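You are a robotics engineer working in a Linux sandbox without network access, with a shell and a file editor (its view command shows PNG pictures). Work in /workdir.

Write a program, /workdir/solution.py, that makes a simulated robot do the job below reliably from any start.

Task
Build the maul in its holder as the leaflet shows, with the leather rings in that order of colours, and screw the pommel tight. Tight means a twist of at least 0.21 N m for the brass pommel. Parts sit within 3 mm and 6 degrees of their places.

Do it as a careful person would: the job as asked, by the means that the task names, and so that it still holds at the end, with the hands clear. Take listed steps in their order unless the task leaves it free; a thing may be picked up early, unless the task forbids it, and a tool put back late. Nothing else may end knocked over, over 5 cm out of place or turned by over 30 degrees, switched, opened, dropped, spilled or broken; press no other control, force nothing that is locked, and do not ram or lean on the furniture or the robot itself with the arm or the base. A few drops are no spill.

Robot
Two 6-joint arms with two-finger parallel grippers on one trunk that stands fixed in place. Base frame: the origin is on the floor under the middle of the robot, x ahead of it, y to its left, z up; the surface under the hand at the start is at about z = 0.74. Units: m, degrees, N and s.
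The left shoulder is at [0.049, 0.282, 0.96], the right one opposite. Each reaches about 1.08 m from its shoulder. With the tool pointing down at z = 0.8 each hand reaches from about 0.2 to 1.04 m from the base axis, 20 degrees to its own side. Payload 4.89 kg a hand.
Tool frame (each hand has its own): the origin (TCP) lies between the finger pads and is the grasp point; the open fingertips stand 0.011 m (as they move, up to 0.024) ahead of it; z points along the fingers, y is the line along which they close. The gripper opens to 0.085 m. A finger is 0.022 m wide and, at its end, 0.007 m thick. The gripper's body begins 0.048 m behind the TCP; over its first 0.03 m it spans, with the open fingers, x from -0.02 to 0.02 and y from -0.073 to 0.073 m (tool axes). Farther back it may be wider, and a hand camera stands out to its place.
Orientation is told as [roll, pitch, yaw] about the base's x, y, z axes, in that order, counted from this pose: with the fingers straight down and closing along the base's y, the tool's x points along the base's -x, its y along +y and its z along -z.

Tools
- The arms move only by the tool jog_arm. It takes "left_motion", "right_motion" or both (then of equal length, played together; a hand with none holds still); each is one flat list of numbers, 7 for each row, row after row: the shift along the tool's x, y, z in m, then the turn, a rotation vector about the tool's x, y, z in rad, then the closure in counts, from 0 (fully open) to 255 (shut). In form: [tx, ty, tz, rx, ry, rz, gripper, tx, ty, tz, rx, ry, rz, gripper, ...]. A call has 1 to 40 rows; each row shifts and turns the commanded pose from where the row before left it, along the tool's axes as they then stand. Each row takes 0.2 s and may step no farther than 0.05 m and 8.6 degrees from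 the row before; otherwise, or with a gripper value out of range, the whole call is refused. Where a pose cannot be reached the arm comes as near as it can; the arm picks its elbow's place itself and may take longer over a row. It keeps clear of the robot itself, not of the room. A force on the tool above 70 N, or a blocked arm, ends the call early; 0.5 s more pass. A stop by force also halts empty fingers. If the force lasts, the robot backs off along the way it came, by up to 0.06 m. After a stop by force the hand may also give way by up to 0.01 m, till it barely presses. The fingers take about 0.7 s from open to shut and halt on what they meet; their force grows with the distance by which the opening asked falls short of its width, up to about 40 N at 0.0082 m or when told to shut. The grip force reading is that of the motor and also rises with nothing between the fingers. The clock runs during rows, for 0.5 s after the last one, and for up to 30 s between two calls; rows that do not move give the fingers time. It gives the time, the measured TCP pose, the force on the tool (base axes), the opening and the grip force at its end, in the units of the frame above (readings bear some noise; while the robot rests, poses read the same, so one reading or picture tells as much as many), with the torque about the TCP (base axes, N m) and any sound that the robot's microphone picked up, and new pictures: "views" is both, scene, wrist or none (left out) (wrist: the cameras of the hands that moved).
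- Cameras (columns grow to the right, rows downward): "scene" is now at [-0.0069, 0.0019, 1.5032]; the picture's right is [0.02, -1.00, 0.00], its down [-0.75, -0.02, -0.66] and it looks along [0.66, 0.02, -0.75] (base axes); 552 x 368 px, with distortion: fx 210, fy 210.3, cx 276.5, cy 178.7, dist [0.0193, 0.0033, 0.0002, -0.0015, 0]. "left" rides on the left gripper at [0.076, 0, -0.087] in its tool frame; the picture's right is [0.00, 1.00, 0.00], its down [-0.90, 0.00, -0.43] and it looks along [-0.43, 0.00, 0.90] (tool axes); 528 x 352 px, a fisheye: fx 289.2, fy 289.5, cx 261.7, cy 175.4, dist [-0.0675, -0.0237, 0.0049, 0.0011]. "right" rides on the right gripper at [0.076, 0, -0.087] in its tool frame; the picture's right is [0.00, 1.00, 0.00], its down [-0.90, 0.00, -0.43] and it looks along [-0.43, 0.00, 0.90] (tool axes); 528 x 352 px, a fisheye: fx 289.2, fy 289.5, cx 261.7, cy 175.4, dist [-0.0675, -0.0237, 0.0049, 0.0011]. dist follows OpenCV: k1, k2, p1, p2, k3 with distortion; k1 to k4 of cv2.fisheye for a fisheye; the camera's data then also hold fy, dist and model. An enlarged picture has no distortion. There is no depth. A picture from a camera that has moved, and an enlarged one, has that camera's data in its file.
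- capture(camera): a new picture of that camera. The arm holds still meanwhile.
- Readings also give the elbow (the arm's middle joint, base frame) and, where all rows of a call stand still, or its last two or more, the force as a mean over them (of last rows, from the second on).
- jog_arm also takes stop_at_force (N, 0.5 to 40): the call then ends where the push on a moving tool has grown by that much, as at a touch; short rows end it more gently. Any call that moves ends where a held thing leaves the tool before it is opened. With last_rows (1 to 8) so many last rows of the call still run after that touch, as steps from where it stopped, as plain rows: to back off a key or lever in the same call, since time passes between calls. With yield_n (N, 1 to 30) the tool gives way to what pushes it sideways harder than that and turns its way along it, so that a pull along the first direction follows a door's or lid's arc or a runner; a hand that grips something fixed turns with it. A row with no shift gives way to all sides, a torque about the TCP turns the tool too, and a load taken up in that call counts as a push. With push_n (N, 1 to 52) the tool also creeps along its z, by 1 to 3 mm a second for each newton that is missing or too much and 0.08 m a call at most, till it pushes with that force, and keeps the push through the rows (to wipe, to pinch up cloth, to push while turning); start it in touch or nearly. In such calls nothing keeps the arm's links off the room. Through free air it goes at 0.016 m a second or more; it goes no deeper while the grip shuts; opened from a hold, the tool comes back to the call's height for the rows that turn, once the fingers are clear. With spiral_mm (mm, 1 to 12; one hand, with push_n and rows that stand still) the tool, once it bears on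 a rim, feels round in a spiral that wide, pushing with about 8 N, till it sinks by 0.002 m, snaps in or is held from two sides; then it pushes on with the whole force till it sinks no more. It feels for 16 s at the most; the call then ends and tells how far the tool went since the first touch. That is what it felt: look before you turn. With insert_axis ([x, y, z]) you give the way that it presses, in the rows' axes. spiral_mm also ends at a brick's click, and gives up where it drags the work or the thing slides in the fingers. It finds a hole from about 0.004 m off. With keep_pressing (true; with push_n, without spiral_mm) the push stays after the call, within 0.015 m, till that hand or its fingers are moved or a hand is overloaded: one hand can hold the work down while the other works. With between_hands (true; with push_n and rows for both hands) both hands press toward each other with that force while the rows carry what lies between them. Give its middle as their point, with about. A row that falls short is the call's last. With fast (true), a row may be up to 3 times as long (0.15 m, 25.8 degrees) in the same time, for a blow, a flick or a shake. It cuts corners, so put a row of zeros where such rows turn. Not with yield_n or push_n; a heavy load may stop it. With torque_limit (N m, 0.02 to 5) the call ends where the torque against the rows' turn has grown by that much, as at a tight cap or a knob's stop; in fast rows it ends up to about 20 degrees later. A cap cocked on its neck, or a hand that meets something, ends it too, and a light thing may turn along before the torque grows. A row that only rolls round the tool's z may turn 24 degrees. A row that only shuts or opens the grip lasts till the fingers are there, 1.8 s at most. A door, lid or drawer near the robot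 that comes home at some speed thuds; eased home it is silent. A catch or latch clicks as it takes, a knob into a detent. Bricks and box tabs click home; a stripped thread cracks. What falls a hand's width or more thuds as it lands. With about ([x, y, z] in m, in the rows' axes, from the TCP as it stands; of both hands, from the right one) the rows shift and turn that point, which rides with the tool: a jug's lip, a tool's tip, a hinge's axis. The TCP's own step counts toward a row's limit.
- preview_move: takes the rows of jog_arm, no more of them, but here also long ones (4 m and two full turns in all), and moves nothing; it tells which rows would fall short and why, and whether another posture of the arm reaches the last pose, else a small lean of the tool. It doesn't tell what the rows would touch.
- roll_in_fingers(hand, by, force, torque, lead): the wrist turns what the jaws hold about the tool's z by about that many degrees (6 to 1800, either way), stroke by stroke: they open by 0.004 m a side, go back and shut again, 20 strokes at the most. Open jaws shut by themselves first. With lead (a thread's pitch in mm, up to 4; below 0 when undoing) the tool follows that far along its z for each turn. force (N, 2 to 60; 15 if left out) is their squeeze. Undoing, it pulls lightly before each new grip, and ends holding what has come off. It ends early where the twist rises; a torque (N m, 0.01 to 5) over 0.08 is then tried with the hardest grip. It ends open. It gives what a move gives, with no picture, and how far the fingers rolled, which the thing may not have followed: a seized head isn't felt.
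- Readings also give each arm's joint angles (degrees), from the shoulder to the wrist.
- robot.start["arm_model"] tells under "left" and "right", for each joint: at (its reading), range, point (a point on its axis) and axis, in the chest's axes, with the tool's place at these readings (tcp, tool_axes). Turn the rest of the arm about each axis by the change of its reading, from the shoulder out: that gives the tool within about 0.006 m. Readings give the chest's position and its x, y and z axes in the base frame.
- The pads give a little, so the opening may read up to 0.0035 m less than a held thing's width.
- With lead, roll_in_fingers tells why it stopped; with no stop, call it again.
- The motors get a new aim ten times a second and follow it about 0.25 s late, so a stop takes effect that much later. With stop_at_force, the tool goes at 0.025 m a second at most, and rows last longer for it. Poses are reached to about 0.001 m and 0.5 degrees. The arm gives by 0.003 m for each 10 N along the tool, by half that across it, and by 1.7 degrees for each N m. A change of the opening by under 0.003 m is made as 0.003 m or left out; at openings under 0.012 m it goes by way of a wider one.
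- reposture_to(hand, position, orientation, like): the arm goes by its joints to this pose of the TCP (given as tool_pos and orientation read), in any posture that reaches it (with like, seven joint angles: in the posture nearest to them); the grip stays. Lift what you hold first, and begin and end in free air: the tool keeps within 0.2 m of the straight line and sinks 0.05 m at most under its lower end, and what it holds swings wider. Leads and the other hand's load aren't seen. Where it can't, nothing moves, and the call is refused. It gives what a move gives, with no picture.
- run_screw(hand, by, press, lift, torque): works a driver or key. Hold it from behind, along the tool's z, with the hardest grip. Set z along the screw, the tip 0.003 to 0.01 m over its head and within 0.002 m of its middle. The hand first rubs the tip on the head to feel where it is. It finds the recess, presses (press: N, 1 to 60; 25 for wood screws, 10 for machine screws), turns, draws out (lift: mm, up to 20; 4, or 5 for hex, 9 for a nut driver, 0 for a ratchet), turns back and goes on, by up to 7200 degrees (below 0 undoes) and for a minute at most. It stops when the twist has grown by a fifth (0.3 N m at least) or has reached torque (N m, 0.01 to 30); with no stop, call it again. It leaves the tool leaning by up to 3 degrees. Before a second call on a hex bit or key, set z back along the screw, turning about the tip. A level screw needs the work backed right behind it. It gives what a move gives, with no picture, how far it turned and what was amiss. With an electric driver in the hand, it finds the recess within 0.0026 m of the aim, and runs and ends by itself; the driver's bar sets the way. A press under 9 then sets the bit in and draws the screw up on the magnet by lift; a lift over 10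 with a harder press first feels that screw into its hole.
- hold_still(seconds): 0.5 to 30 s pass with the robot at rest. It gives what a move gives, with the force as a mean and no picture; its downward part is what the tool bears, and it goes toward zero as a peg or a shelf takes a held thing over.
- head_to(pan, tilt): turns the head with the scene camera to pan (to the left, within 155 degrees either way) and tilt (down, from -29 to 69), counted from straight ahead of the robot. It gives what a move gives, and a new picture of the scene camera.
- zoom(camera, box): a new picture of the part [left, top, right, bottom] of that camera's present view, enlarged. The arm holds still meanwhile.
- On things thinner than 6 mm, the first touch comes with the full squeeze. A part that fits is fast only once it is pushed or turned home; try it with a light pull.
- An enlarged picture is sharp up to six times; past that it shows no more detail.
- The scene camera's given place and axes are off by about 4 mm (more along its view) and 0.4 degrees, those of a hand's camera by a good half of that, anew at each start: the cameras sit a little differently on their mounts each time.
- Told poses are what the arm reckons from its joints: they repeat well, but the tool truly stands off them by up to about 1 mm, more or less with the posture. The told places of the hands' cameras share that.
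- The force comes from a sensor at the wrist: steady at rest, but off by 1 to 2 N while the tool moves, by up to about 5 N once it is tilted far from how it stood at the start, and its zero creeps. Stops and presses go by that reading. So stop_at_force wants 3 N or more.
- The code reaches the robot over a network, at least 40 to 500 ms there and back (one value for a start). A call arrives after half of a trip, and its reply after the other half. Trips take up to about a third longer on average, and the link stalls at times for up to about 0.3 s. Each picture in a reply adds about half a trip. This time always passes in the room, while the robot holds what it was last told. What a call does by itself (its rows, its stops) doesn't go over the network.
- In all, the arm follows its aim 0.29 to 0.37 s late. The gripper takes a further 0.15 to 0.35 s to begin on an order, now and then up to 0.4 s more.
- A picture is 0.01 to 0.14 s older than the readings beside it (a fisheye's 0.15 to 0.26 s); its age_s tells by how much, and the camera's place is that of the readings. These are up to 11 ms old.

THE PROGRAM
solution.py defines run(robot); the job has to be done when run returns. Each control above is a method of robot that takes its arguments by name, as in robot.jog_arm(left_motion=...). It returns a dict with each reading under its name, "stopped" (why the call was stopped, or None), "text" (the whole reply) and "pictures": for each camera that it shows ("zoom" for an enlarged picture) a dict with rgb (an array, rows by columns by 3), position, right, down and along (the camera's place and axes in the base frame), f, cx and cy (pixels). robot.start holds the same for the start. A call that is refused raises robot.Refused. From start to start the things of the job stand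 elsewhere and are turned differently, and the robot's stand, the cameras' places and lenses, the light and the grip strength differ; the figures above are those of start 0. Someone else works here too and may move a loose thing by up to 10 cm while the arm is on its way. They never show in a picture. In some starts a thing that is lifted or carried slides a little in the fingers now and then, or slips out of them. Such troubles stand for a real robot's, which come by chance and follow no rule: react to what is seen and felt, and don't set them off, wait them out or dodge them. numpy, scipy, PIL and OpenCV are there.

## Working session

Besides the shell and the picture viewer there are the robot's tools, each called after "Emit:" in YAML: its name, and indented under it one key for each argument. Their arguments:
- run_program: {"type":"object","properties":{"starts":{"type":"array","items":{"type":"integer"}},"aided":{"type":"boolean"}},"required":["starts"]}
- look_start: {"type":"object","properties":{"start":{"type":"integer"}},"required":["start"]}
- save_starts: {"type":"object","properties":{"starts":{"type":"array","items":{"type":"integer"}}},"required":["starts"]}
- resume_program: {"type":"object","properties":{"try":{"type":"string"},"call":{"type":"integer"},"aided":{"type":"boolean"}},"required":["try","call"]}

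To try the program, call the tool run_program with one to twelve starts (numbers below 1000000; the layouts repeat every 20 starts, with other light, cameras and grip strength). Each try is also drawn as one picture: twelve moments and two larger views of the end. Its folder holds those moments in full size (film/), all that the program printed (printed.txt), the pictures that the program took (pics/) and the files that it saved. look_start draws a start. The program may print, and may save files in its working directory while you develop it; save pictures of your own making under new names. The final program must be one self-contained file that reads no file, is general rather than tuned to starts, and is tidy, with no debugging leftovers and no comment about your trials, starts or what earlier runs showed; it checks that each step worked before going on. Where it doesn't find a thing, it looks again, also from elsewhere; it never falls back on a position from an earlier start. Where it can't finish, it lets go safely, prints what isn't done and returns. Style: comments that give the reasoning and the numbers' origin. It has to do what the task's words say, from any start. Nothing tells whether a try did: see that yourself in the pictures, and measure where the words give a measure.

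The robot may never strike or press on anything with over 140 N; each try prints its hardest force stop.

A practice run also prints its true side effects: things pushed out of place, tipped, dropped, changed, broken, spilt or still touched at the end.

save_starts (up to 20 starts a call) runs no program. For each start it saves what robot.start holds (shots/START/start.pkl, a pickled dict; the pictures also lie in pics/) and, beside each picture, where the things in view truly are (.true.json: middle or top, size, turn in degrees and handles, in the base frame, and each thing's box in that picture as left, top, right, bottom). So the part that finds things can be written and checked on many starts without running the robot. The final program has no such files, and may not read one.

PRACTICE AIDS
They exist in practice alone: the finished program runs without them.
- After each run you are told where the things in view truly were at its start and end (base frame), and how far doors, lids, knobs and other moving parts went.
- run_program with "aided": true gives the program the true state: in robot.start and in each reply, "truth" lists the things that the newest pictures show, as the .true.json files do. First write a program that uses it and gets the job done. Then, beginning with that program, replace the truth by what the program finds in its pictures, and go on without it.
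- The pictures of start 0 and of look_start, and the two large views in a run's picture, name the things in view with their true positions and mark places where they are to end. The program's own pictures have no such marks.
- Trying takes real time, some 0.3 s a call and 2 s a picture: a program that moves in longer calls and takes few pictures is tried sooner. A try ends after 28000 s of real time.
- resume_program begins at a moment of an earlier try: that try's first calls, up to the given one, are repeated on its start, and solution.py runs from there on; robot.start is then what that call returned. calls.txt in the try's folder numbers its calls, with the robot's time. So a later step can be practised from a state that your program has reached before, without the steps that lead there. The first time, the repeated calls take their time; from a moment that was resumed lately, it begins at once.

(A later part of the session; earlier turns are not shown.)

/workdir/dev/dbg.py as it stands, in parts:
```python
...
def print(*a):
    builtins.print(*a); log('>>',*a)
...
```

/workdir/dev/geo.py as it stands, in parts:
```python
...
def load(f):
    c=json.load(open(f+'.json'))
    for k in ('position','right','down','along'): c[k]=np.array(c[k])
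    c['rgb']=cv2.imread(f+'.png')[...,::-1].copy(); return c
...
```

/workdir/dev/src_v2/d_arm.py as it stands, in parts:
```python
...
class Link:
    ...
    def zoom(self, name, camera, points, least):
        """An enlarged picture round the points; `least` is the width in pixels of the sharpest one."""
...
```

```bash
cd /workdir && sed -n 271,500p src/g_job.py; cat dev/dbg.py dev/drop.py
```

```text
        """Where the rod's tip is, counted from the middle of the load's underside.

        Each hand's camera tells the offset across its line of sight; the other hand's also
        tells the height, and whether the load has tipped between the pads.
        """
        kind, other = arm.load.kind, self.other(arm)
        fingers = arm.fingers() + other.fingers()
        bare = min(0.025, self.tip[2] - self.bench.seat(self.step)[2] - 0.002)
        directions, offsets, heights = [], [], []
        for camera in (other, arm):
            part = arm.carried
            view = camera.look(np.vstack([*part.solids(0.008), self.tip + circle(0.02, -bare - 0.003)]))
            across = view.across(self.tip)
            depth = np.cross(across, Z)
            reach = 0.01 if camera is other else 0.005
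            held = locate(view, SHAPE[kind], part.place, part.axes, [(across, reach), (Z, reach), (depth, 0.002)],
                          [(depth, 12)] if camera is other else (), fingers)
            part = Part(kind, held.place - depth * ((held.place - part.place) @ depth), held.axes)
            # The tip's height is searched over less than half a pitch, or a crest of the thread may pass for it.
            end = locate(view, rod_end(bare), self.tip, np.eye(3), [(across, 0.007), (Z, 0.0006), (depth, 0.001)],
                         hidden=fingers + part.solids())
            if not arm.holds() or held.support < 0.45 or end.support < 0.45:
                raise Trouble(f"the {NAME[kind]} and the rod's tip were not both seen by the {camera.name} camera")
            arm.note_load(part)
            directions.append(across[:2])
            offsets.append((end.place - held.place) @ across)
            heights.append(end.place[2] - held.place[2])
        return np.array([*np.linalg.solve(directions, offsets), heights[0]])

    def line_up(self, arm):
        """Hold the load upright over the rod; gives the hand's place at which the two would meet."""
        for _ in range(4):
            offset = self.compare(arm)
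            upright = arm.pose_for(arm.carried.place + offset + Z * ABOVE_TIP, station_yaw(arm))
            if np.hypot(*offset[:2]) < 0.005 and abs(upright[4] - arm.pose[4]) < 2.0:
                return arm.position + offset
            arm.follow([upright])
        raise Trouble(f"the {NAME[arm.load.kind]} could not be lined up with the rod")

    def thread(self, arm):
        """Lead the load down the rod as far as the hand can go; tells whether it was felt to meet its seat."""
        kind = arm.load.kind
        self.travel(arm, arm.pose_for(self.tip + Z * ABOVE_TIP, station_yaw(arm)))
        self.over_seat = True
        self.watch(self.other(arm))
        depth = POMMEL_DROP if kind == "pommel" else self.tip[2] - self.bench.seat(self.step)[2]
        for _ in range(4):
            meet = self.line_up(arm)
            deepest = min(depth + 0.003, arm.free_length())
            legs = [(meet + Z * 0.012, 0.02), (meet + Z * 0.003, 0.02), (meet - Z * 0.005, 0.0012),
                    (meet - Z * max(0.005, deepest - 0.006), 0.04), (meet - Z * deepest, 0.0012)]
            stopped = arm.feel(legs)
            if stopped and arm.holds() and 0.006 < meet[2] - arm.position[2] < deepest - 0.008:     # it only rubbed
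                stopped = arm.feel([(np.array([*arm.position[:2], meet[2] - deepest]), 0.003)], 12.0)
            if not arm.holds():
                raise Trouble(f"the {NAME[kind]} slipped from the fingers")
            sunk = meet[2] - arm.position[2]
            if sunk > min(0.55 * depth, 0.006):
                return bool(stopped) and abs(sunk - depth) < 0.0025
            arm.follow([raised(arm.pose, sunk + ABOVE_TIP)])
        raise Trouble(f"the {NAME[kind]} would not go on the rod")

    def find_on_rod(self, arm, step, reach):
        """How far above its seat the hand's camera finds the part of a step; None if it does not find it."""
        kind, place = ORDER[step], self.bench.seat(step) + Z * (reach - 0.004)
        shape, hidden = SHAPE[kind], self.arms[0].fingers() + self.arms[1].fingers()
        if kind == "rod":
            shape, place = rod_end(0.03), place + Z * ROD_LENGTH
        elif kind != "pommel":
            hidden.append(place + lathe((0.013, SIZE[kind][1]), (0.013, self.tip[2] - place[2])))
        view = arm.look(place + np.vstack([shape.body * [1.4, 1.4, 1] + Z * z for z in (-reach, reach)]))
        across = view.across(place)
        fit = locate(view, shape, place, np.eye(3), [(across, 0.004), (Z, reach), (np.cross(across, Z), 0.001)],
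                     hidden=hidden)
        return fit.place[2] - place[2] + reach - 0.004 if fit.support > 0.5 else None

    def is_on_rod(self, first, reach=0.004):
        """Whether the part of this step is seen at its seat, by one hand or else by the other."""
        for arm in (first, self.other(first)):
            self.watch(arm)
            if self.find_on_rod(arm, self.step, reach) is not None:
                return True
        return False

    # -- The pommel
    def pommel_gap(self, arm):
        """The gap between the pommel and its seat, as the watching hand sees it; good to about 1 mm."""
        gap = self.find_on_rod(arm, self.step, 0.009)
        if gap is None:
            raise Trouble("the pommel is not to be seen on the rod")
        return gap

    def retake_pommel(self, arm):
        """Grip the pommel again where it stands on the rod."""
        self.watch(self.other(arm))
        pommel = Part("pommel", self.bench.seat(self.step) + Z * self.pommel_gap(self.other(arm)), np.eye(3))
        pose = grip_pose(pommel, station_yaw(arm), 0.0)
        self.travel(arm, raised(pose, LIFT), spread("pommel"))
        if arm.feel([(pose[:3], 0.004)]):
            raise Trouble("the fingers met something beside the pommel")
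        arm.jog([], grip_width("pommel") - 0.006)
        arm.note_load(pommel)
        self.taken_from = None

    def run_down(self, arm):
        """Screw the pommel down to the top ring, in strokes over the wrist's whole range and with a light grip."""
        width, watcher = grip_width("pommel"), self.other(arm)
        gap = self.pommel_gap(watcher)
        if gap > self.tip[2] - self.bench.seat(self.step)[2] - POMMEL_DROP / 3:
            raise Trouble("the pommel has not dropped onto the thread")
        self.taken_from = None        # from now on, lifting the pommel would lift the whole maul
        for _ in range(3):
            left = (gap + 0.002) / (PITCH / 1000) * 360
            while left > 0:
                if arm.wrist > WRIST_END - 60:
                    arm.roll(-WRIST_END - arm.wrist, opening=width + 0.008)
                    arm.jog([], width - 0.006)
                stroke = min(left, WRIST_END - arm.wrist)
                left = 0 if arm.roll(stroke, PITCH, torque_limit=0.1) else left - stroke
            gap, before = self.pommel_gap(watcher), gap
            if gap < 0.0015:
                return
            if gap > before - 0.0005:
                break
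        raise Trouble("the pommel did not follow the thread")

    def tighten(self, arm):
        """Turn on bit by bit with the hardest grip; gives the twist that the pommel was twice felt to bear.

        A single reading can be a third higher than the twist that stays, so the aim is nearly twice
        what is asked. A weak grip slips before that, but each flat that passes its pads adds a little.
        """
        for _ in range(3):
            arm.roll(-90 - arm.wrist, opening=grip_width("pommel") + 0.008)
            idle = arm.twist
            arm.jog([], 0.0)
            idle, felt = (idle + arm.twist) / 2, [0.0, 0.0]
            while arm.holds() and arm.wrist < 90 and felt[-2] < 1.9 * TIGHT and len(felt) < 60:
                arm.roll(4.0)
                felt = sorted([*felt, arm.twist - idle])
            if felt[-2] > TIGHT + 0.03:
                return felt[-2]
        raise Trouble("the pommel did not come tight")

    # -- All steps
    def add(self, kind, attempt):
        """Fit the part of this step. On a new attempt it may turn out to be on the rod already."""
        arm = self.arms[attempt % 2]          # by turns, as one hand may see better or grip harder
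        on_rod = self.over_seat and self.is_on_rod(self.other(arm), 0.009 if kind == "pommel" else 0.004)
        if on_rod and kind != "pommel":
            return
        if on_rod:
            self.retake_pommel(arm)
        else:
            if attempt:
                self.survey()
            self.over_seat = False
            arm = self.fetch(kind)
        felt_home = False
        if kind == "rod":
            self.set_rod(arm)
        elif kind == "pommel":
            if not on_rod:
                self.thread(arm)
            self.run_down(arm)
            print(f"The pommel took a twist of {self.tighten(arm):.2f} N m.")
            self.let_go(arm)
        else:
            felt_home = self.thread(arm)
            self.let_go(arm, [self.post(arm)])
        if not felt_home and not self.is_on_rod(self.other(arm)):
            raise Trouble(f"the {NAME[kind]} is not at its seat")

    def clear_hands(self):
        """After a trouble: put back what is still held, or let go of it where it has to stay."""
        for arm in self.arms:
            if arm.holds() and self.taken_from is not None:
                if self.bench.built and span(arm.position, self.tip) < 0.05:       # off the rod first, feeling its way
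                    rise = self.tip[2] + ABOVE_TIP - arm.carried.place[2]
                    if rise > 0.005 and arm.feel([(arm.position + Z * rise, 0.004)], 4.0):
                        self.let_go(arm)
                        continue
                self.set_down(arm, self.taken_from)
            elif arm.load:
                self.let_go(arm)

    def build(self):
        for arm in self.arms:
            self.park(arm)
            arm.calibrate()
        self.find_holder()
        self.survey()
        for kind in ORDER:
            self.tried, self.over_seat = [], False
            for attempt in range(8):
                try:
                    self.clear_hands()
                    self.add(kind, attempt)
                    break
                except Trouble as trouble:
                    print(f"Step {self.step + 1}, {NAME[kind]}: {trouble}.")
            else:
                raise Trouble(f"the {NAME[kind]} could not be fitted")
            self.bench.built.append(Part(kind, self.bench.seat(self.step), np.eye(3)))


def run(robot):
    job = Job(robot)
    try:
        job.build()
        print("The maul is built and its pommel is tight.")
    except Trouble as trouble:
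        print(f"Not finished: {trouble}. Still to do: {', '.join(NAME[kind] for kind in ORDER[job.step:])}.")
    try:
        job.clear_hands()
        for arm in job.arms:
            job.park(arm)
    except Trouble as trouble:
        print(f"The hands could not be taken clear: {trouble}.")
# ======== development only ========
import pickle, os, time, builtins, traceback
np.set_printoptions(precision=2, suppress=True, linewidth=200)
def log(*a):
    with open('log.txt','a') as f: builtins.print(*a,file=f)
def print(*a):
    builtins.print(*a); log('>>',*a)
_locate = locate; _N=[0]; _QUIET=[False]
def _name(shape):
    for k,v in SHAPE.items():
        if v is shape: return k
    return 'pads' if shape.body is None else 'other'
def overlay(view, shape, fit, hidden, place=None, axes=None):
    im=np.ascontiguousarray(view.rgb[...,::-1]).copy()
    for p,a,col in ((place,axes,(255,0,255)),(fit.place,fit.axes,(0,255,0))):
        if p is None: continue
        pts,_=edge_points(view,shape,p,a,hidden)
        for u in view.project(p+pts@a.T)[::(4 if col[0] else 1)]: cv2.circle(im,tuple(int(round(x*8)) for x in u),7,col,-1,shift=3)
    return im
def locate(view, shape, place, axes, shifts, turns=(), hidden=()):
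    fit=_locate(view, shape, place, axes, shifts, turns, hidden)
    if not _QUIET[0]:
        _N[0]+=1; n=_name(shape)
        log(f'   fit{_N[0]:03d} {n} sup {fit.support:.2f} at',fit.place*1000,'d',(fit.place-place)*1000,'rot',Rotation.from_matrix(fit.axes@axes.T).as_rotvec(degrees=True))
        cv2.imwrite(f'fit{_N[0]:03d}_{n}.jpg',overlay(view,shape,fit,hidden,place,axes),[cv2.IMWRITE_JPEG_QUALITY,85])
        v=dict(view.__dict__); v.pop('image'); v['rgb']=cv2.imencode('.png',v['rgb'])[1]
        with open('fits.pkl','ab') as f: pickle.dump((_N[0],n,v,dict(shape.__dict__),place,axes,shifts,turns,list(hidden),dict(fit.__dict__)),f)
    return fit
_sightings=sightings
def sightings(view,*a,**k):
    _QUIET[0]=True
    try: r=_sightings(view,*a,**k)
    finally: _QUIET[0]=False
    log('   seen',' '.join(f'{p.kind}({p.place[0]*1000:.0f},{p.place[1]*1000:.0f}){p.support:.2f}' for p in r))
    return r
_call=Link.call; _C=[0]
def _logged(self, tool, **kw):
    r=_call(self, tool, **kw); _C[0]+=1
    if tool not in('zoom','capture'):
        h='left' if 'left_motion' in kw or kw.get('hand')=='left' else 'right'
        extra={k:v for k,v in kw.items() if 'motion' not in k}
        known=('time_s','left','right','chest','head pan','truth')
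        more=[l for l in r['text'].split('\n') if not l.startswith(known) and l!=r['stopped']]
        log(f"#{_C[0]} {r.get('time_s')} {tool[:4]} {h[0]}",np.array(r[h+'_tool_pos'])*1000,r[h+'_orientation'],'F',r.get(h+'_mean force',r[h+'_wrist_force']),'T',r[h+'_ft_torque'],'w',r[h+'_grip_width'],r[h+'_finger_force'],extra or '',(r['stopped'] or '').split('; the commanded')[0].replace('the force on the tool changed by as much as was asked','FORCE'),more or '')
    return r
Link.call=_logged
def _wrap(cls,name):
    f=getattr(cls,name)
    def g(self,*a,**k):
        log(f'-- {name}',*[getattr(x,'name',None) or getattr(x,'kind',None) or x for x in a if isinstance(x,(str,Arm,Part))])
        return f(self,*a,**k)
    setattr(cls,name,g)
for _n in ('survey','find_holder','take','set_down','set_rod','thread','is_on_rod','run_down','tighten','retake_pommel'):
    if hasattr(Job,_n): _wrap(Job,_n)
_run=run
def run(robot):
    try: _run(robot)
    except Exception:
        log(traceback.format_exc()); raise

# ---- test drops (development only)
DROP_KINDS=set(os.environ.get('K','').split()) or KINDS_TO_DROP
_dropped=set(); _rng=[None]; _truth=[[]]
_call2=Link.call
def _c2(self,tool,**kw):
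    r=_call2(self,tool,**kw)
    if tool=='zoom' and kw['camera']=='scene' and r.get('truth'): _truth[0]=_truth[0]+r['truth']
    return r
Link.call=_c2
_survey=Job.survey
def _s2(self):
    _truth[0]=[]; _survey(self)
    kind=ORDER[self.step]; w=round(SIZE[kind][0]*1000); out=set()
    for x in _truth[0]:
        if x['name'] in('core rod','maul head','brass ferrule','brass pommel','leather ring') and (x.get('tilt',0)>2 or x['foot_top_z'][0]>0.742 and span(x['centre'],self.tip)>0.003 or (kind in x['name'] or round(x['size'][0]*1000)==w) and span(x['centre'],self.tip)>0.003):
            out.add(f"{x['name']} {x['centre']} {x['size']} tilt {x.get('tilt')} yaw {x.get('yaw')} z {x['foot_top_z']}")
    log('   TRUTH',*out); log('   LOOSE',*[f'{p.middle[:2]*1000} {p.support:.2f}' for p in self.bench.loose if p.kind==kind])
Job.survey=_s2
def _dropper(name):
    f=getattr(Job,name)
    def g(self,arm):
        if self.step not in _dropped and arm.load.kind in DROP_KINDS:
            _dropped.add(self.step)
            if _rng[0] is None: _rng[0]=np.random.default_rng(SEED+int(self.link.robot.start['left_tool_pos'][1]*1e4))
            rng=_rng[0]; a=station_yaw(arm)+180+rng.uniform(-90,90)
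            if arm.load.kind=='rod': at=self.bench.holder.place+heading(a)*rng.uniform(0.02,0.07)+Z*0.04
            else: at=self.tip+Z*ABOVE_TIP+heading(a)*rng.uniform(*RANGE)
            self.travel(arm,arm.pose_for(at,station_yaw(arm)))
            log('DROP',arm.load.kind,'off',(at-self.tip)[:2]*1000); arm.jog([],arm.opening+0.012)
            raise Trouble('test drop')
        return f(self,arm)
    setattr(Job,name,g)
_dropper('thread'); _dropper('set_rod')
```

```bash
cd /workdir && ls runs | tail -20; cat dev/mont.py; cat dev/refit.py; cat dev/r3.py; grep -n "fit0\(7[89]\|8[012]\)\|fit10[5-9]\|fit14[1-5]\|fit1\(69\|7[0-2]\)" runs/025_start16/log.txt | cut -c1-150
```

```text
017_start2
017_start7
018_start11
018_start12
018_start13
018_start14
018_start15
018_start2
018_start4
018_start8
019_start14
020_start15
021_start15
022_start15
023_start12
024_start12
025_start16
025_start17
025_start18
025_start19
import sys, cv2, numpy as np, os
def mont(files, out, cols=3, size=528):
    ims=[]
    for f in files:
        im=cv2.imread(f) if isinstance(f,str) else f
        s=size/max(im.shape[:2]); im=cv2.resize(im,None,fx=s,fy=s,interpolation=cv2.INTER_AREA if s<1 else cv2.INTER_CUBIC)
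        ims.append(im)
        if isinstance(f,str): cv2.putText(im,os.path.basename(f)[:-4],(4,16),0,0.5,(0,255,255),1)
    rows=[]
    for k in range(0,len(ims),cols):
        r=ims[k:k+cols]; H=max(i.shape[0] for i in r)
        c=np.zeros((H,size*cols,3),np.uint8)
        for j,i in enumerate(r): c[:i.shape[0],j*size:j*size+i.shape[1]]=i
        rows.append(c)
    cv2.imwrite(out,np.vstack(rows))
if __name__=='__main__':
    run=sys.argv[1]; cols=int(sys.argv[2]); size=int(sys.argv[3])
    import glob
    d=glob.glob(f'/workdir/runs/{run}*')[0]
    fs=[]
    for a in sys.argv[4:]: fs+=sorted(glob.glob(f'{d}/pics/{a}*.png')) or sorted(glob.glob(f'{d}/{a}*.png')) or sorted(glob.glob(f'{d}/{a}*.jpg'))
    mont(fs,'/workdir/pics/v.png',cols,size)
import sys,pickle,glob
sys.path.insert(0,'/workdir/dev')
src=''.join(open(f).read() for f in sorted(glob.glob('/workdir/src/[a-z]_*.py')))
exec(src)
np.set_printoptions(precision=2,suppress=True,linewidth=200)
def fits(run):
    f=open(glob.glob(f'/workdir/runs/{run}*')[0]+'/fits.pkl','rb')
    while True:
        try: n,name,v,sh,place,axes,shifts,turns,hidden,fit=pickle.load(f)
        except EOFError: return
        yield n,name,v,sh,place,axes,shifts,turns,hidden,fit
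def mkview(v):
    view=View.__new__(View); view.__dict__.update(v); view.rgb=cv2.imdecode(v['rgb'],1)
    view.image=view.rgb.astype(np.float32)/np.float32(np.percentile(view.rgb,85)+10)
    return view
exec(open('/workdir/dev/refit.py').read())
import time
exec('def overlay'+open('/workdir/dev/dbg.py').read().split('def overlay')[1].split('def locate')[0])
tiles=[]
for run in sys.argv[1:]:
  last=None
  for n,name,v,sh,place,axes,shifts,turns,hidden,fit in fits(run):
    if name in SHAPE and name!='holder' and abs(place[2]-0.74)<1e-4 and axes[2,2]>0.99 and shifts[0][0][0]==1 and shifts[0][1]>0.01:
        key=(name,tuple(np.round(v['position'],4)))
        if key==last: continue
        last=key
        if fit['support']>0.93: continue
        view=mkview(v); p=Part(name,place,axes); f=fitted(view,p,shifts[0][1],hidden)
        if f.support>=0.8: continue
        t=time.time(); al=sorted((fitted(view,w,shifts[0][1],hidden) for w in ways_to_lie(p)),key=lambda w:-w.support); b=al[0]
        print(run,n,name,f'first {f.support:.2f} best',' '.join(f'{a.support:.2f}/{np.degrees(np.arccos(a.axes[2,2])):.0f}' for a in al[:4]),b.middle*1000,f'low {b.lowest*1000:.0f} {time.time()-t:.0f}s',flush=True)
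        im=overlay(view,SHAPE[name],b,hidden); im=cv2.resize(im,(300,300)); cv2.putText(im,f'{run[-2:]} {n} {name} {b.support:.2f}',(2,15),0,0.5,(0,255,255),1); tiles.append(im)
while len(tiles)%6: tiles.append(tiles[0]*0)
cv2.imwrite('/workdir/pics/v.png',np.vstack([np.hstack(tiles[i:i+6]) for i in range(0,len(tiles),6)]))
239:   fit078 brown sup 0.92 at [434.23 -81.5  740.45] d [-0.19 -0.7   0.45] rot [0. 0. 0.]
241:   fit079 brown sup 0.96 at [434.07 -82.23 740.56] d [-0.44 -1.02  0.56] rot [0. 0. 0.]
270:   fit080 brown sup 0.74 at [517.2  -16.08 739.41] d [ 0.05 -3.3  -0.59] rot [0. 0. 0.]
271:   fit081 brown sup 0.74 at [517.2  -16.08 739.41] d [ 0.05 -3.3  -0.59] rot [0. 0. 0.]
272:   fit082 brown sup 0.31 at [519.04  -5.23 749.45] d [ 1.89  7.55 -2.55] rot [0. 0. 0.]
295:   fit105 brown sup 0.21 at [514.56  -7.85 749.48] d [-7.9   6.35 -7.52] rot [ 0.    0.   -9.47]
296:   fit106 brown sup 0.17 at [515.66  -4.32 768.21] d [-6.8   9.88 -0.79] rot [ 0.    0.   -8.04]
298:   fit107 brown sup 0.47 at [516.85 -15.02 740.14] d [-0.49  0.54  0.14] rot [0. 0. 0.]
301:   fit108 brown sup 0.94 at [516.69 -15.4  739.4 ] d [-0.65  0.16 -0.6 ] rot [0. 0. 0.]
303:   fit109 brown sup 0.96 at [517.01 -14.98 739.85] d [ 0.59  0.89 -0.15] rot [0. 0. 0.]
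373:   fit141 red sup 0.38 at [391.67  39.3  756.24] d [-9.77  8.22 -1.76] rot [ 0.    0.   -2.24]
374:   fit142 red sup 0.25 at [400.42  37.57 774.66] d [-1.02  6.49  4.66] rot [ 0.    0.   -2.66]
396:   fit143 red sup 0.72 at [414.02   1.78 740.07] d [-0.53 -2.12  0.07] rot [0. 0. 0.]
397:   fit144 red sup 0.72 at [414.02   1.78 740.07] d [-0.53 -2.12  0.07] rot [0. 0. 0.]
398:   fit145 red sup 0.29 at [409.5   12.01 750.51] d [-5.06  8.11 -1.49] rot [0. 0. 0.]
422:   fit169 red sup 0.18 at [421.83   8.83 768.1 ] d [ 1.96  6.36 -1.9 ] rot [ 0.    0.   -0.87]
424:   fit170 red sup 0.42 at [413.78   2.16 740.14] d [-0.27  0.43  0.14] rot [0. 0. 0.]
428:   fit171 red sup 0.90 at [414.72   2.48 740.12] d [0.67 0.76 0.12] rot [0. 0. 0.]
433:   fit172 red sup 0.85 at [415.79   1.82 739.53] d [ 1.   -0.74 -0.47] rot [0. 0. 0.]
```

```bash
cd /workdir && python3 dev/mont.py 025_start16 4 380 fit080 fit107 fit108 fit109 fit143 fit170 fit171 fit172; sed -n 262,272p runs/025_start16/log.txt | cut -c1-200; sed -n 296,304p runs/025_start16/log.txt | cut -c1-200
```

```text
   seen red(620,248)0.91 red(415,9)0.95 brown(514,-15)0.91 black(527,14)0.73
#182 449.0 jog_ r [ 420.4 -199.4 1100.6] [0.0, 0.2, 0.1] F [0.2, -0.5, 0.7] T [0.06, 0.0, 0.01] w 0.0846 0.0   
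#184 451.8 jog_ r [ 519.7 -440.3 1119.9] [0.1, 0.2, 0.1] F [0.1, 0.2, 0.5] T [-0.04, 0.0, 0.0] w 0.0846 0.0   
   seen blue(645,-253)0.92 red(418,10)0.95 brown(545,-295)0.86 brown(518,-14)0.92 black(529,17)0.66
   TRUTH
   LOOSE [730.43   9.12] 0.95 [517.15 -12.78] 0.94 [ 545.05 -295.34] 0.91
-- take brown
#185 458.0 jog_ l [520.   -6.1 850.9] [0.1, -36.0, -105.2] F [-1.7, 0.8, -0.5] T [-0.12, -0.22, 0.21] w 0.0484 0.1   
   fit080 brown sup 0.74 at [517.2  -16.08 739.41] d [ 0.05 -3.3  -0.59] rot [0. 0. 0.]
   fit081 brown sup 0.74 at [517.2  -16.08 739.41] d [ 0.05 -3.3  -0.59] rot [0. 0. 0.]
   fit082 brown sup 0.31 at [519.04  -5.23 749.45] d [ 1.89  7.55 -2.55] rot [0. 0. 0.]
   fit106 brown sup 0.17 at [515.66  -4.32 768.21] d [-6.8   9.88 -0.79] rot [ 0.    0.   -8.04]
#187 467.3 jog_ l [519.8  -8.7 767.5] [0.1, -36.0, -105.1] F [-1.8, 0.2, -0.4] T [-0.05, -0.24, 0.21] w 0.0484 0.0 {'stop_at_force': 6.0}  
   fit107 brown sup 0.47 at [516.85 -15.02 740.14] d [-0.49  0.54  0.14] rot [0. 0. 0.]
#189 469.4 jog_ l [520.6  -8.7 852.6] [0.1, -36.0, -105.1] F [-1.6, 0.3, -0.9] T [-0.1, -0.2, 0.16] w 0.0484 0.0   
#190 475.5 jog_ l [513.6 -21.5 852.5] [-0.1, -36.3, 60.4] F [2.2, 1.2, 1.8] T [-0.33, 0.42, 0.11] w 0.0484 0.1   
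   fit108 brown sup 0.94 at [516.69 -15.4  739.4 ] d [-0.65  0.16 -0.6 ] rot [0. 0. 0.]
#192 480.8 jog_ l [513.6 -21.2 767.4] [-0.1, -36.3, 60.3] F [1.9, 1.5, 1.4] T [-0.32, 0.38, 0.07] w 0.0484 0.0 {'stop_at_force': 6.0}  
   fit109 brown sup 0.96 at [517.01 -14.98 739.85] d [ 0.59  0.89 -0.15] rot [0. 0. 0.]
#194 483.8 jog_ l [513.6 -21.3 767.6] [-0.1, -36.3, 60.3] F [2.23, 1.52, 1.71] T [-0.32, 0.44, 0.11] w 0.0328 38.3   
```

View /workdir/pics/v.png

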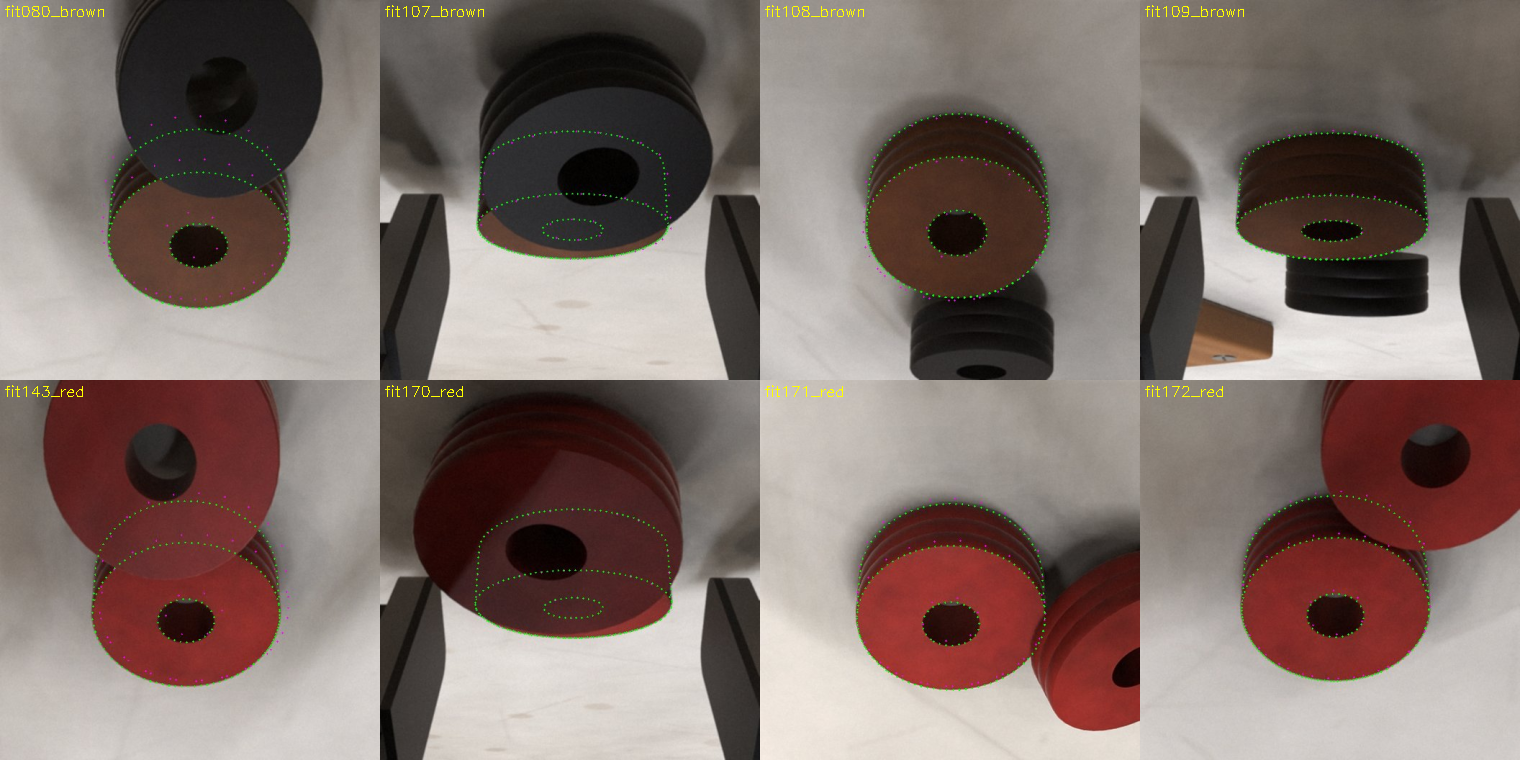

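```bash
cd /workdir && grep -n "blue" runs/025_start19/log.txt | cut -c1-130 | head -30; ls runs/025_start19/fit*blue* | head -8
```

```text
27:   seen red(432,-3)0.86 blue(699,-213)0.94 pommel(877,-154)1.00 pommel(389,-99)0.99 ferrule(556,-58)0.97 ferrule(462,-103)0.90 
84:   seen red(432,-3)0.87 blue(699,-213)0.94 pommel(877,-154)1.00 pommel(389,-99)0.99 pommel(618,-123)0.72 pommel(563,-473)0.72 f
119:   seen red(432,-3)0.87 blue(699,-213)0.94 pommel(877,-154)1.00 pommel(389,-99)1.00 pommel(734,-18)0.69 pommel(563,-473)0.70 b
156:   seen red(432,-3)0.88 blue(700,-213)0.94 pommel(877,-154)1.00 pommel(389,-99)1.00 brown(531,-153)0.88 brown(768,-268)0.93 bl
191:   seen red(432,-3)0.88 blue(700,-213)0.94 pommel(877,-154)1.00 pommel(389,-99)1.00 brown(768,-268)0.93 brown(495,24)0.83 blac
226:   seen red(550,-80)0.88 red(432,-3)0.87 blue(699,-213)0.94 pommel(877,-154)1.00 pommel(389,-99)1.00 brown(768,-268)0.94 black
246:-- take blue
248:   fit070 blue sup 0.91 at [ 697.93 -211.85  740.07] d [-1.46  1.48  0.07] rot [0. 0. 0.]
250:   fit071 blue sup 0.93 at [ 698.94 -212.11  739.8 ] d [ 0.96 -0.21 -0.2 ] rot [0. 0. 0.]
254:DROP blue off [-19.29   1.69]
256:>> Step 8, blue ring: test drop.
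261:   seen red(550,-80)0.89 blue(420,-79)0.90 pommel(877,-154)1.00 pommel(389,-99)0.97 brown(768,-268)0.93 black(545,14)0.80 blac
265:-- take blue
267:   fit072 blue sup 0.76 at [420.33 -80.03 740.04] d [-0.03 -0.76  0.04] rot [0. 0. 0.]
268:   fit073 blue sup 0.76 at [420.33 -80.03 740.04] d [-0.03 -0.76  0.04] rot [0. 0. 0.]
269:   fit074 blue sup 0.34 at [409.99 -84.66 750.9 ] d [-10.37  -5.39  -1.1 ] rot [0. 0. 0.]
270:   fit075 blue sup 0.31 at [407.1  -86.16 755.13] d [-7.76 -6.89 -3.37] rot [0.   0.   5.02]
271:   fit076 blue sup 0.14 at [405.37 -88.   770.55] d [-9.49 -8.73  0.05] rot [0.   0.   6.61]
272:   fit077 blue sup 0.24 at [416.63 -81.92 754.37] d [ 1.58 -1.23 -4.13] rot [0.   0.   9.86]
273:   fit078 blue sup 0.28 at [405.96 -90.88 766.93] d [ -9.09 -10.19  -3.57] rot [ 0.  0. 11.]
274:   fit079 blue sup 0.20 at [415.77 -82.69 754.  ] d [ 0.18 -0.68 -4.5 ] rot [0.   0.   0.09]
275:   fit080 blue sup 0.29 at [406.16 -90.73 766.72] d [-9.43 -8.72 -3.78] rot [ 0.    0.   -3.71]
276:   fit081 blue sup 0.28 at [417.61 -81.74 753.92] d [ 1.14  1.41 -4.58] rot [ 0.   0.  -7.2]
277:   fit082 blue sup 0.23 at [410.58 -87.46 762.88] d [-5.89 -4.3  -7.62] rot [ 0.    0.   -9.61]
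278:   fit083 blue sup 0.28 at [407.06 -89.15 756.58] d [-10.55  -5.12  -1.92] rot [ 0.    0.   -3.89]
279:   fit084 blue sup 0.20 at [412.99 -84.6  761.12] d [-4.62 -0.57 -9.38] rot [ -0.    -0.   -13.46]
280:   fit085 blue sup 0.21 at [411.49 -87.2  752.55] d [-7.45 -2.63 -5.95] rot [  0.     0.   -16.95]
281:   fit086 blue sup 0.14 at [407.58 -87.11 769.87] d [-11.36  -2.53  -0.63] rot [ 0.    0.   -8.71]
282:   fit087 blue sup 0.15 at [417.47 -82.92 758.1 ] d [-2.89  1.85 -0.4 ] rot [0.   0.   6.35]
283:   fit088 blue sup 0.16 at [410.83 -87.98 772.34] d [-9.53 -3.21  1.84] rot [0.   0.   8.05]
runs/025_start19/fit070_blue.jpg
runs/025_start19/fit071_blue.jpg
runs/025_start19/fit072_blue.jpg
runs/025_start19/fit073_blue.jpg
runs/025_start19/fit074_blue.jpg
runs/025_start19/fit075_blue.jpg
runs/025_start19/fit076_blue.jpg
runs/025_start19/fit077_blue.jpg
```

```bash
cd /workdir && grep -n "blue sup 0.[5-9]" runs/025_start19/log.txt | cut -c1-110; python3 dev/mont.py 025_start19 4 380 fit072 fit099 fit100 fit127
```

```text
248:   fit070 blue sup 0.91 at [ 697.93 -211.85  740.07] d [-1.46  1.48  0.07] rot [0. 0. 0.]
250:   fit071 blue sup 0.93 at [ 698.94 -212.11  739.8 ] d [ 0.96 -0.21 -0.2 ] rot [0. 0. 0.]
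267:   fit072 blue sup 0.76 at [420.33 -80.03 740.04] d [-0.03 -0.76  0.04] rot [0. 0. 0.]
268:   fit073 blue sup 0.76 at [420.33 -80.03 740.04] d [-0.03 -0.76  0.04] rot [0. 0. 0.]
295:   fit099 blue sup 0.54 at [419.44 -80.4  740.23] d [-0.92 -0.39  0.23] rot [0. 0. 0.]
298:   fit100 blue sup 0.76 at [420.4  -79.88 739.87] d [ 0.05  0.14 -0.13] rot [0. 0. 0.]
299:   fit101 blue sup 0.76 at [420.4  -79.88 739.87] d [ 0.05  0.14 -0.13] rot [0. 0. 0.]
326:   fit127 blue sup 0.53 at [419.63 -80.36 740.44] d [-0.67 -0.42  0.44] rot [0. 0. 0.]
329:   fit128 blue sup 0.93 at [420.29 -79.86 740.01] d [-0.01  0.08  0.01] rot [0. 0. 0.]
331:   fit129 blue sup 0.83 at [420.58 -79.77 740.12] d [0.29 0.08 0.12] rot [0. 0. 0.]
337:   fit130 blue sup 0.97 at [650.13 -18.64 987.01] d [-2.01  1.87  1.41] rot [ 0.06 -0.06 -0.  ]
339:   fit132 blue sup 0.96 at [651.81 -20.1  985.57] d [-0.23  0.51 -1.45] rot [0. 0. 0.]
```

View /workdir/pics/v.png

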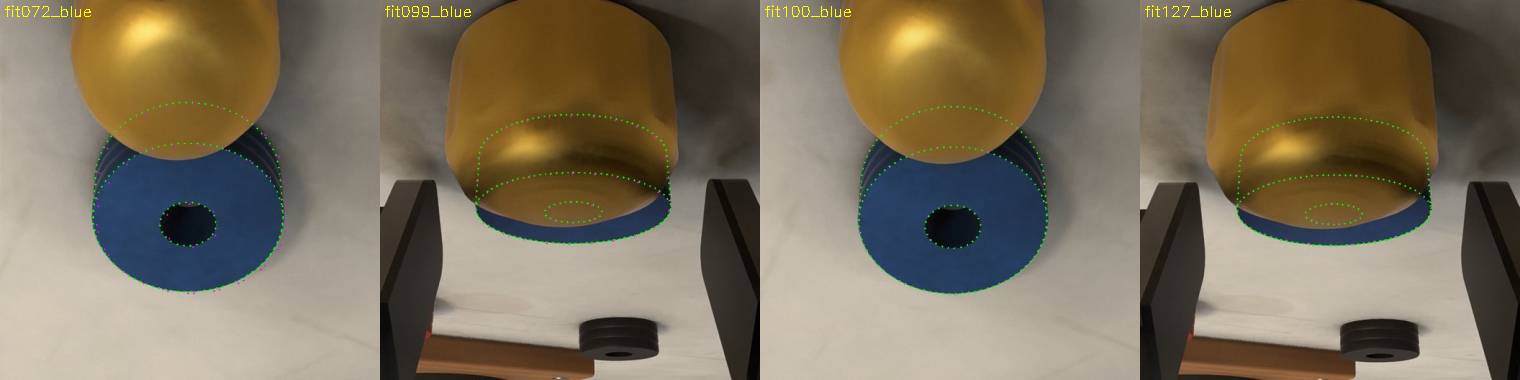

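```bash
cd /workdir && ls runs/025_start19 | grep -v fit; ls runs/025_start19/pics | head; sed -n 20,32p runs/025_start19/log.txt | cut -c1-400; grep -n "take pommel" -A6 runs/025_start1*/log.txt runs/018*/log.txt | grep "fit" | cut -c1-140 | head -20
```

```text
calls.txt
film
film.png
log.txt
pics
printed.txt
solution.py
000_left.json
000_left.png
000_right.json
000_right.png
000_scene.json
000_scene.png
003_zoom.json
003_zoom.png
006_zoom.json
006_zoom.png
#11 14.4 head r [ 519.8 -439.8 1120.1] [0.0, 0.0, 0.0] F [-0.2, -0.4, 0.4] T [0.05, -0.04, -0.01] w 0.0552 0.0 {'pan': 0, 'tilt': 50}  
   seen holder(657,-30)0.98
   seen holder(658,-30)0.97
#14 19.8 jog_ l [ 657.9  -29.7 1041.1] [-0.1, 0.3, -44.8] F [-0.5, 0.5, -0.2] T [-0.06, -0.07, -0.01] w 0.0747 0.1   
   fit013 holder sup 0.92 at [651.92 -20.47 752.11] d [-5.56  9.2   0.11] rot [0.   0.   0.51]
#16 24.0 jog_ l [ 520.6  440.3 1120.3] [-0.2, 0.2, 0.3] F [0.0, 0.2, 0.7] T [-0.05, 0.0, 0.0] w 0.0747 0.1   
-- survey
   seen red(432,-3)0.86 blue(699,-213)0.94 pommel(877,-154)1.00 pommel(389,-99)0.99 ferrule(556,-58)0.97 ferrule(462,-103)0.90 ferrule(881,-155)0.82 ferrule(881,-155)0.82 brown(768,-268)0.94 brown(531,-153)0.89 black(702,-118)0.90 rod(462,-103)0.96
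   seen red(433,61)0.88 red(432,-3)0.87 pommel(715,425)0.73 pommel(715,313)0.70 head(677,105)0.89 brown(685,184)0.93 brown(533,31)0.82 black(450,168)0.80
   TRUTH core rod [0.462, -0.102, 0.84] [0.042, 0.036, 0.199] tilt 0 yaw 123.0 z [0.74, 0.939]
   LOOSE [ 461.99 -102.51] 0.96
-- take rod
#20 31.4 jog_ r [ 462.1 -102.2  987.8] [-0.1, -0.1, 44.9] F [0.4, -0.2, 1.1] T [0.01, 0.03, 0.0] w 0.0403 0.1   
runs/025_start16/log.txt-776-   fit298 pommel sup 0.99 at [ 755.58 -151.9   742.3 ] d [ 0.82 -0.14  2.3 ] rot [0. 0. 0.]
runs/025_start16/log.txt-778-   fit299 pommel sup 0.96 at [ 755.52 -152.28  742.11] d [-0.71 -1.06  2.11] rot [0. 0. 0.]
runs/025_start16/log.txt-795-   fit300 pommel sup 0.96 at [ 665.29 -226.72  741.5 ] d [0.12 0.41 1.5 ] rot [0. 0. 0.]
runs/025_start16/log.txt-797-   fit301 pommel sup 0.86 at [ 665.68 -226.81  740.98] d [-0.05  0.32  0.98] rot [0. 0. 0.]
runs/018_start11/log.txt-412-   fit247 pommel sup 0.98 at [786.05  12.86 740.62] d [-1.4   0.29  0.62] rot [0. 0. 0.]
runs/018_start11/log.txt-414-   fit248 pommel sup 0.96 at [786.35  13.11 739.93] d [ 0.08  0.38 -0.07] rot [0. 0. 0.]
runs/018_start12/log.txt-226-   fit087 pommel sup 0.98 at [717.22 183.73 741.68] d [-0.32  1.44  1.68] rot [0. 0. 0.]
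runs/018_start12/log.txt-228-   fit088 pommel sup 0.98 at [716.82 183.7  740.83] d [-1.    0.3   0.83] rot [0. 0. 0.]
runs/018_start13/log.txt-245-   fit091 pommel sup 0.99 at [679.19 -95.6  741.54] d [1.52 1.36 1.54] rot [0. 0. 0.]
runs/018_start13/log.txt-247-   fit092 pommel sup 0.95 at [679.17 -95.78 741.02] d [-0.45 -0.61  1.02] rot [0. 0. 0.]
runs/018_start14/log.txt-284-   fit122 pommel sup 0.98 at [629.04 -40.22 741.38] d [1.17 2.5  1.38] rot [0. 0. 0.]
runs/018_start14/log.txt-286-   fit123 pommel sup 0.94 at [629.64 -40.45 740.46] d [ 0.21 -0.62  0.46] rot [0. 0. 0.]
runs/018_start15/log.txt-223-   fit087 pommel sup 0.98 at [ 569.46 -164.24  741.1 ] d [0.35 1.28 1.1 ] rot [0. 0. 0.]
runs/018_start15/log.txt-225-   fit088 pommel sup 0.97 at [ 569.25 -164.14  740.37] d [-0.53 -0.21  0.37] rot [0. 0. 0.]
runs/018_start2/log.txt-285-   fit120 pommel sup 0.96 at [550.74 197.96 740.94] d [-0.4  -0.59  0.94] rot [0. 0. 0.]
runs/018_start2/log.txt-287-   fit121 pommel sup 0.93 at [550.92 197.94 740.25] d [-0.09  0.26  0.25] rot [0. 0. 0.]
runs/018_start2/log.txt-299-   fit122 pommel sup 0.95 at [556.82 201.07 741.4 ] d [-0.42 -0.42  1.4 ] rot [0. 0. 0.]
runs/018_start2/log.txt-301-   fit123 pommel sup 0.95 at [556.94 200.92 740.21] d [-0.03  0.42  0.21] rot [0. 0. 0.]
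runs/018_start4/log.txt-263-   fit118 pommel sup 0.95 at [ 688.42 -161.71  741.38] d [0.1  0.65 1.38] rot [0. 0. 0.]
runs/018_start4/log.txt-265-   fit119 pommel sup 0.93 at [ 688.91 -162.02  740.3 ] d [0.1  0.08 0.3 ] rot [0. 0. 0.]
```

Emit:
look_start:
  start: 19

```text
time_s: 0.0
left_tool_pos: [0.5512, 0.103, 1.0854]
left_orientation: [-0.1, 0.0, 0.0]
left_wrist_force: [0.0, 0.0, 0.0]
left_ft_torque: [0.0, 0.0, 0.0]
left_grip_width: 0.0853
left_finger_force: 0.1
left_joint angles: [19.6, 10.8, 0.0, 86.5, 97.4, 90.0, 19.6]
left_elbow: [0.1329, 0.3871, 1.377]
right_tool_pos: [0.5697, -0.3624, 1.0392]
right_orientation: [0.0, 0.0, 0.0]
right_wrist_force: [0.0, 0.0, 0.0]
right_ft_torque: [0.0, 0.0, 0.0]
right_grip_width: 0.0853
right_finger_force: 0.1
right_joint angles: [-8.7, 2.3, 0.0, 103.0, 105.3, 90.0, -8.7]
right_elbow: [0.0781, -0.4159, 1.385]
chest position: [-0.0, -0.0, 0.9601]
chest axes: [[1.0, 0.0, 0.0], [0.0, 1.0, 0.0], [0.0, 0.0, 1.0]]
head pan, tilt: [-1.5, 52.0]
pictures: runs/026_start19/pics/000_scene.png, runs/026_start19/pics/000_right.png, runs/026_start19/pics/000_left.png
```

```bash
cd /workdir && python3 - <<'E'
import cv2,json,glob
im=cv2.imread('runs/026_start19/pics/000_scene.png'); print(im.shape)
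fs=sorted(glob.glob('runs/025_start19/pics/*zoom.png')); print(fs[:10])
E
ls shots | head -30; python3 - <<'E'
import json,glob
for s in range(20):
    fs=glob.glob(f'/workdir/shots/{s}/pics/*scene.true.json')+glob.glob(f'/workdir/shots/{s}/*scene.true.json')
    if not fs: continue
    t=json.load(open(fs[0]))
    t=t if isinstance(t,list) else t.get('things',t)
    print(s,[(x['name'],x.get('centre')) for x in t if x['name'] not in('core rod','maul head','brass ferrule','leather ring')])
E
```

```text
(368, 552, 3)
['runs/025_start19/pics/003_zoom.png', 'runs/025_start19/pics/006_zoom.png', 'runs/025_start19/pics/009_zoom.png', 'runs/025_start19/pics/012_zoom.png', 'runs/025_start19/pics/014_zoom.png', 'runs/025_start19/pics/015_zoom.png', 'runs/025_start19/pics/018_zoom.png', 'runs/025_start19/pics/020_zoom.png', 'runs/025_start19/pics/021_zoom.png', 'runs/025_start19/pics/022_zoom.png']
0
1
10
11
12
13
14
15
16
17
18
19
2
3
4
5
6
7
8
9
0 [('brass pommel', [0.648, -0.189, 0.752]), ('pony jaw', [0.558, -0.389, 0.831]), ('silver concho', [0.705, 0.332, 0.762]), ('pony jaw', [0.48, -0.389, 0.831])]
1 [('brass pommel', [0.625, -0.016, 0.752]), ('pony jaw', [0.558, -0.289, 0.831]), ('pony jaw', [0.48, -0.289, 0.831]), ('silver concho', [0.705, 0.432, 0.762])]
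2 [('brass pommel', [0.552, 0.198, 0.752]), ('pony jaw', [0.508, -0.339, 0.831]), ('pony jaw', [0.43, -0.339, 0.831]), ('silver concho', [0.655, 0.382, 0.762])]
3 [('brass pommel', [0.737, -0.083, 0.752]), ('pony jaw', [0.508, -0.389, 0.831]), ('pony jaw', [0.43, -0.389, 0.831]), ('spacer block', [0.352, -0.395, 0.793])]
4 [('brass pommel', [0.689, -0.162, 0.752]), ('silver concho', [0.705, 0.282, 0.762]), ('pony jaw', [0.558, -0.439, 0.831]), ('leather rosette', [0.705, 0.344, 0.759])]
5 [('brass pommel', [0.494, 0.004, 0.752]), ('pony jaw', [0.508, -0.389, 0.831]), ('pony jaw', [0.43, -0.389, 0.831]), ('jaw rack', [0.43, -0.395, 0.752])]
6 [('brass pommel', [0.696, -0.12, 0.752]), ('silver concho', [0.655, 0.332, 0.762]), ('leather rosette', [0.655, 0.394, 0.759]), ('pony jaw', [0.508, -0.389, 0.831])]
7 [('brass pommel', [0.502, -0.181, 0.752]), ('pony jaw', [0.558, -0.489, 0.831]), ('pony jaw', [0.48, -0.489, 0.831]), ('silver concho', [0.705, 0.232, 0.762])]
8 [('brass pommel', [0.38, -0.098, 0.752]), ('silver concho', [0.655, 0.282, 0.762]), ('pony jaw', [0.508, -0.439, 0.831]), ('leather rosette', [0.655, 0.344, 0.759])]
9 [('brass pommel', [0.34, -0.096, 0.752]), ('pony jaw', [0.508, -0.389, 0.831]), ('pony jaw', [0.43, -0.389, 0.831]), ('silver concho', [0.655, 0.332, 0.762])]
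10 [('brass pommel', [0.403, -0.148, 0.752]), ('pony jaw', [0.508, -0.339, 0.831]), ('pony jaw', [0.43, -0.339, 0.831]), ('jaw rack', [0.43, -0.345, 0.752])]
11 [('brass pommel', [0.787, 0.012, 0.752]), ('pony jaw', [0.558, -0.339, 0.831]), ('pony jaw', [0.48, -0.339, 0.831]), ('silver concho', [0.705, 0.382, 0.762])]
12 [('brass pommel', [0.717, 0.182, 0.752]), ('pony jaw', [0.508, -0.289, 0.831]), ('pony jaw', [0.43, -0.289, 0.831]), ('silver concho', [0.655, 0.432, 0.762])]
13 [('brass pommel', [0.679, -0.096, 0.752]), ('pony jaw', [0.558, -0.339, 0.831]), ('pony jaw', [0.48, -0.339, 0.831]), ('spacer block', [0.402, -0.345, 0.793])]
14 [('brass pommel', [0.63, -0.04, 0.752]), ('pony jaw', [0.508, -0.289, 0.831]), ('silver concho', [0.655, 0.432, 0.762]), ('leather rosette', [0.655, 0.494, 0.759])]
15 [('brass pommel', [0.57, -0.164, 0.752]), ('pony jaw', [0.508, -0.439, 0.831]), ('silver concho', [0.655, 0.282, 0.762]), ('pony jaw', [0.43, -0.439, 0.831])]
16 [('brass pommel', [0.756, -0.152, 0.752]), ('pony jaw', [0.558, -0.389, 0.831]), ('pony jaw', [0.48, -0.389, 0.831]), ('silver concho', [0.705, 0.332, 0.762])]
17 [('brass pommel', [0.766, -0.121, 0.752]), ('pony jaw', [0.608, -0.389, 0.831]), ('pony jaw', [0.53, -0.389, 0.831]), ('silver concho', [0.755, 0.332, 0.762])]
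18 [('brass pommel', [0.683, -0.097, 0.752]), ('pony jaw', [0.608, -0.389, 0.831]), ('pony jaw', [0.53, -0.389, 0.831]), ('jaw rack', [0.53, -0.395, 0.752])]
19 [('brass pommel', [0.389, -0.1, 0.752]), ('pony jaw', [0.558, -0.439, 0.831]), ('pony jaw', [0.48, -0.439, 0.831]), ('spacer block', [0.402, -0.445, 0.793])]
```

View /workdir/runs/025_start19/pics/020_zoom.png

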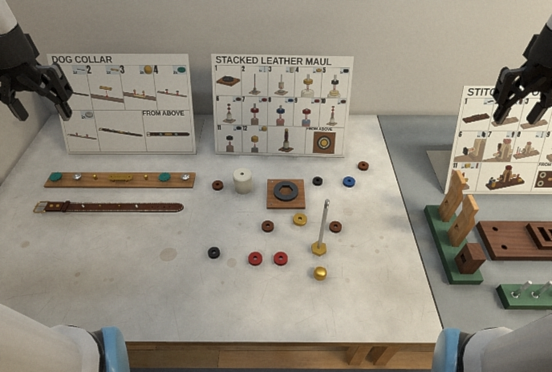

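```bash
cd /workdir && grep -h "seen" runs/018*/log.txt runs/025*/log.txt runs/017*/log.txt| grep -o "pommel([0-9,-]*)[01]\.[0-9]*" | awk -F')' '$2>0.8{print $1")"}' | sort | uniq -c | sort -k2 | awk '{printf "%s %s; ",$1,$2}'; python3 - <<'E'
import json,glob
t=json.load(open((glob.glob(f'/workdir/shots/19/pics/*scene.true.json')+glob.glob(f'/workdir/shots/19/*scene.true.json'))[0]))
t=t if isinstance(t,list) else t.get('things',t)
print()
for x in t: print(x['name'],x.get('centre'),x.get('size'))
E
```

```text
2 pommel(378,-100); 4 pommel(388,-100); 16 pommel(389,-99); 2 pommel(500,-181); 2 pommel(537,-135); 1 pommel(550,196); 46 pommel(550,199); 1 pommel(551,198); 6 pommel(551,199); 2 pommel(557,201); 1 pommel(569,-166); 6 pommel(628,-43); 1 pommel(665,-227); 4 pommel(678,-97); 8 pommel(683,-96); 1 pommel(683,-97); 34 pommel(684,-96); 4 pommel(688,-162); 2 pommel(718,182); 1 pommel(749,-102); 2 pommel(755,-151); 26 pommel(755,-152); 9 pommel(756,-151); 1 pommel(757,-150); 5 pommel(759,368); 2 pommel(760,368); 4 pommel(767,-125); 4 pommel(768,-123); 13 pommel(768,-125); 2 pommel(787,13); 4 pommel(788,13); 1 pommel(817,-234); 2 pommel(832,2); 23 pommel(836,-96); 4 pommel(837,-96); 1 pommel(845,-44); 2 pommel(846,-229); 2 pommel(846,-44); 16 pommel(877,-154); 3 pommel(887,-198); 2 pommel(889,-4); 15 pommel(890,-149); 2 pommel(890,-4); 3 pommel(892,-69); 2 pommel(896,-293); 3 pommel(925,-191); 1 pommel(925,-193); 6 pommel(926,-193); 15 pommel(950,-201); 8 pommel(951,-155); 
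core rod [0.462, -0.102, 0.84] [0.042, 0.036, 0.199]
maul head [0.676, 0.106, 0.771] [0.054, 0.054, 0.062]
brass ferrule [0.555, -0.058, 0.746] [0.039, 0.039, 0.012]
leather ring [0.701, -0.117, 0.745] [0.031, 0.031, 0.011]
leather ring [0.683, 0.183, 0.745] [0.034, 0.034, 0.011]
leather ring [0.532, 0.03, 0.745] [0.034, 0.034, 0.011]
leather ring [0.432, -0.004, 0.745] [0.036, 0.036, 0.011]
leather ring [0.699, -0.211, 0.745] [0.037, 0.037, 0.011]
leather ring [0.432, 0.06, 0.745] [0.036, 0.036, 0.011]
leather ring [0.768, -0.265, 0.745] [0.034, 0.034, 0.011]
leather ring [0.531, -0.153, 0.745] [0.034, 0.034, 0.011]
leather ring [0.449, 0.166, 0.745] [0.031, 0.031, 0.011]
brass pommel [0.389, -0.1, 0.752] [0.032, 0.032, 0.024]
pony jaw [0.558, -0.439, 0.831] [0.028, 0.044, 0.168]
pony jaw [0.48, -0.439, 0.831] [0.028, 0.044, 0.168]
spacer block [0.402, -0.445, 0.793] [0.031, 0.044, 0.082]
```

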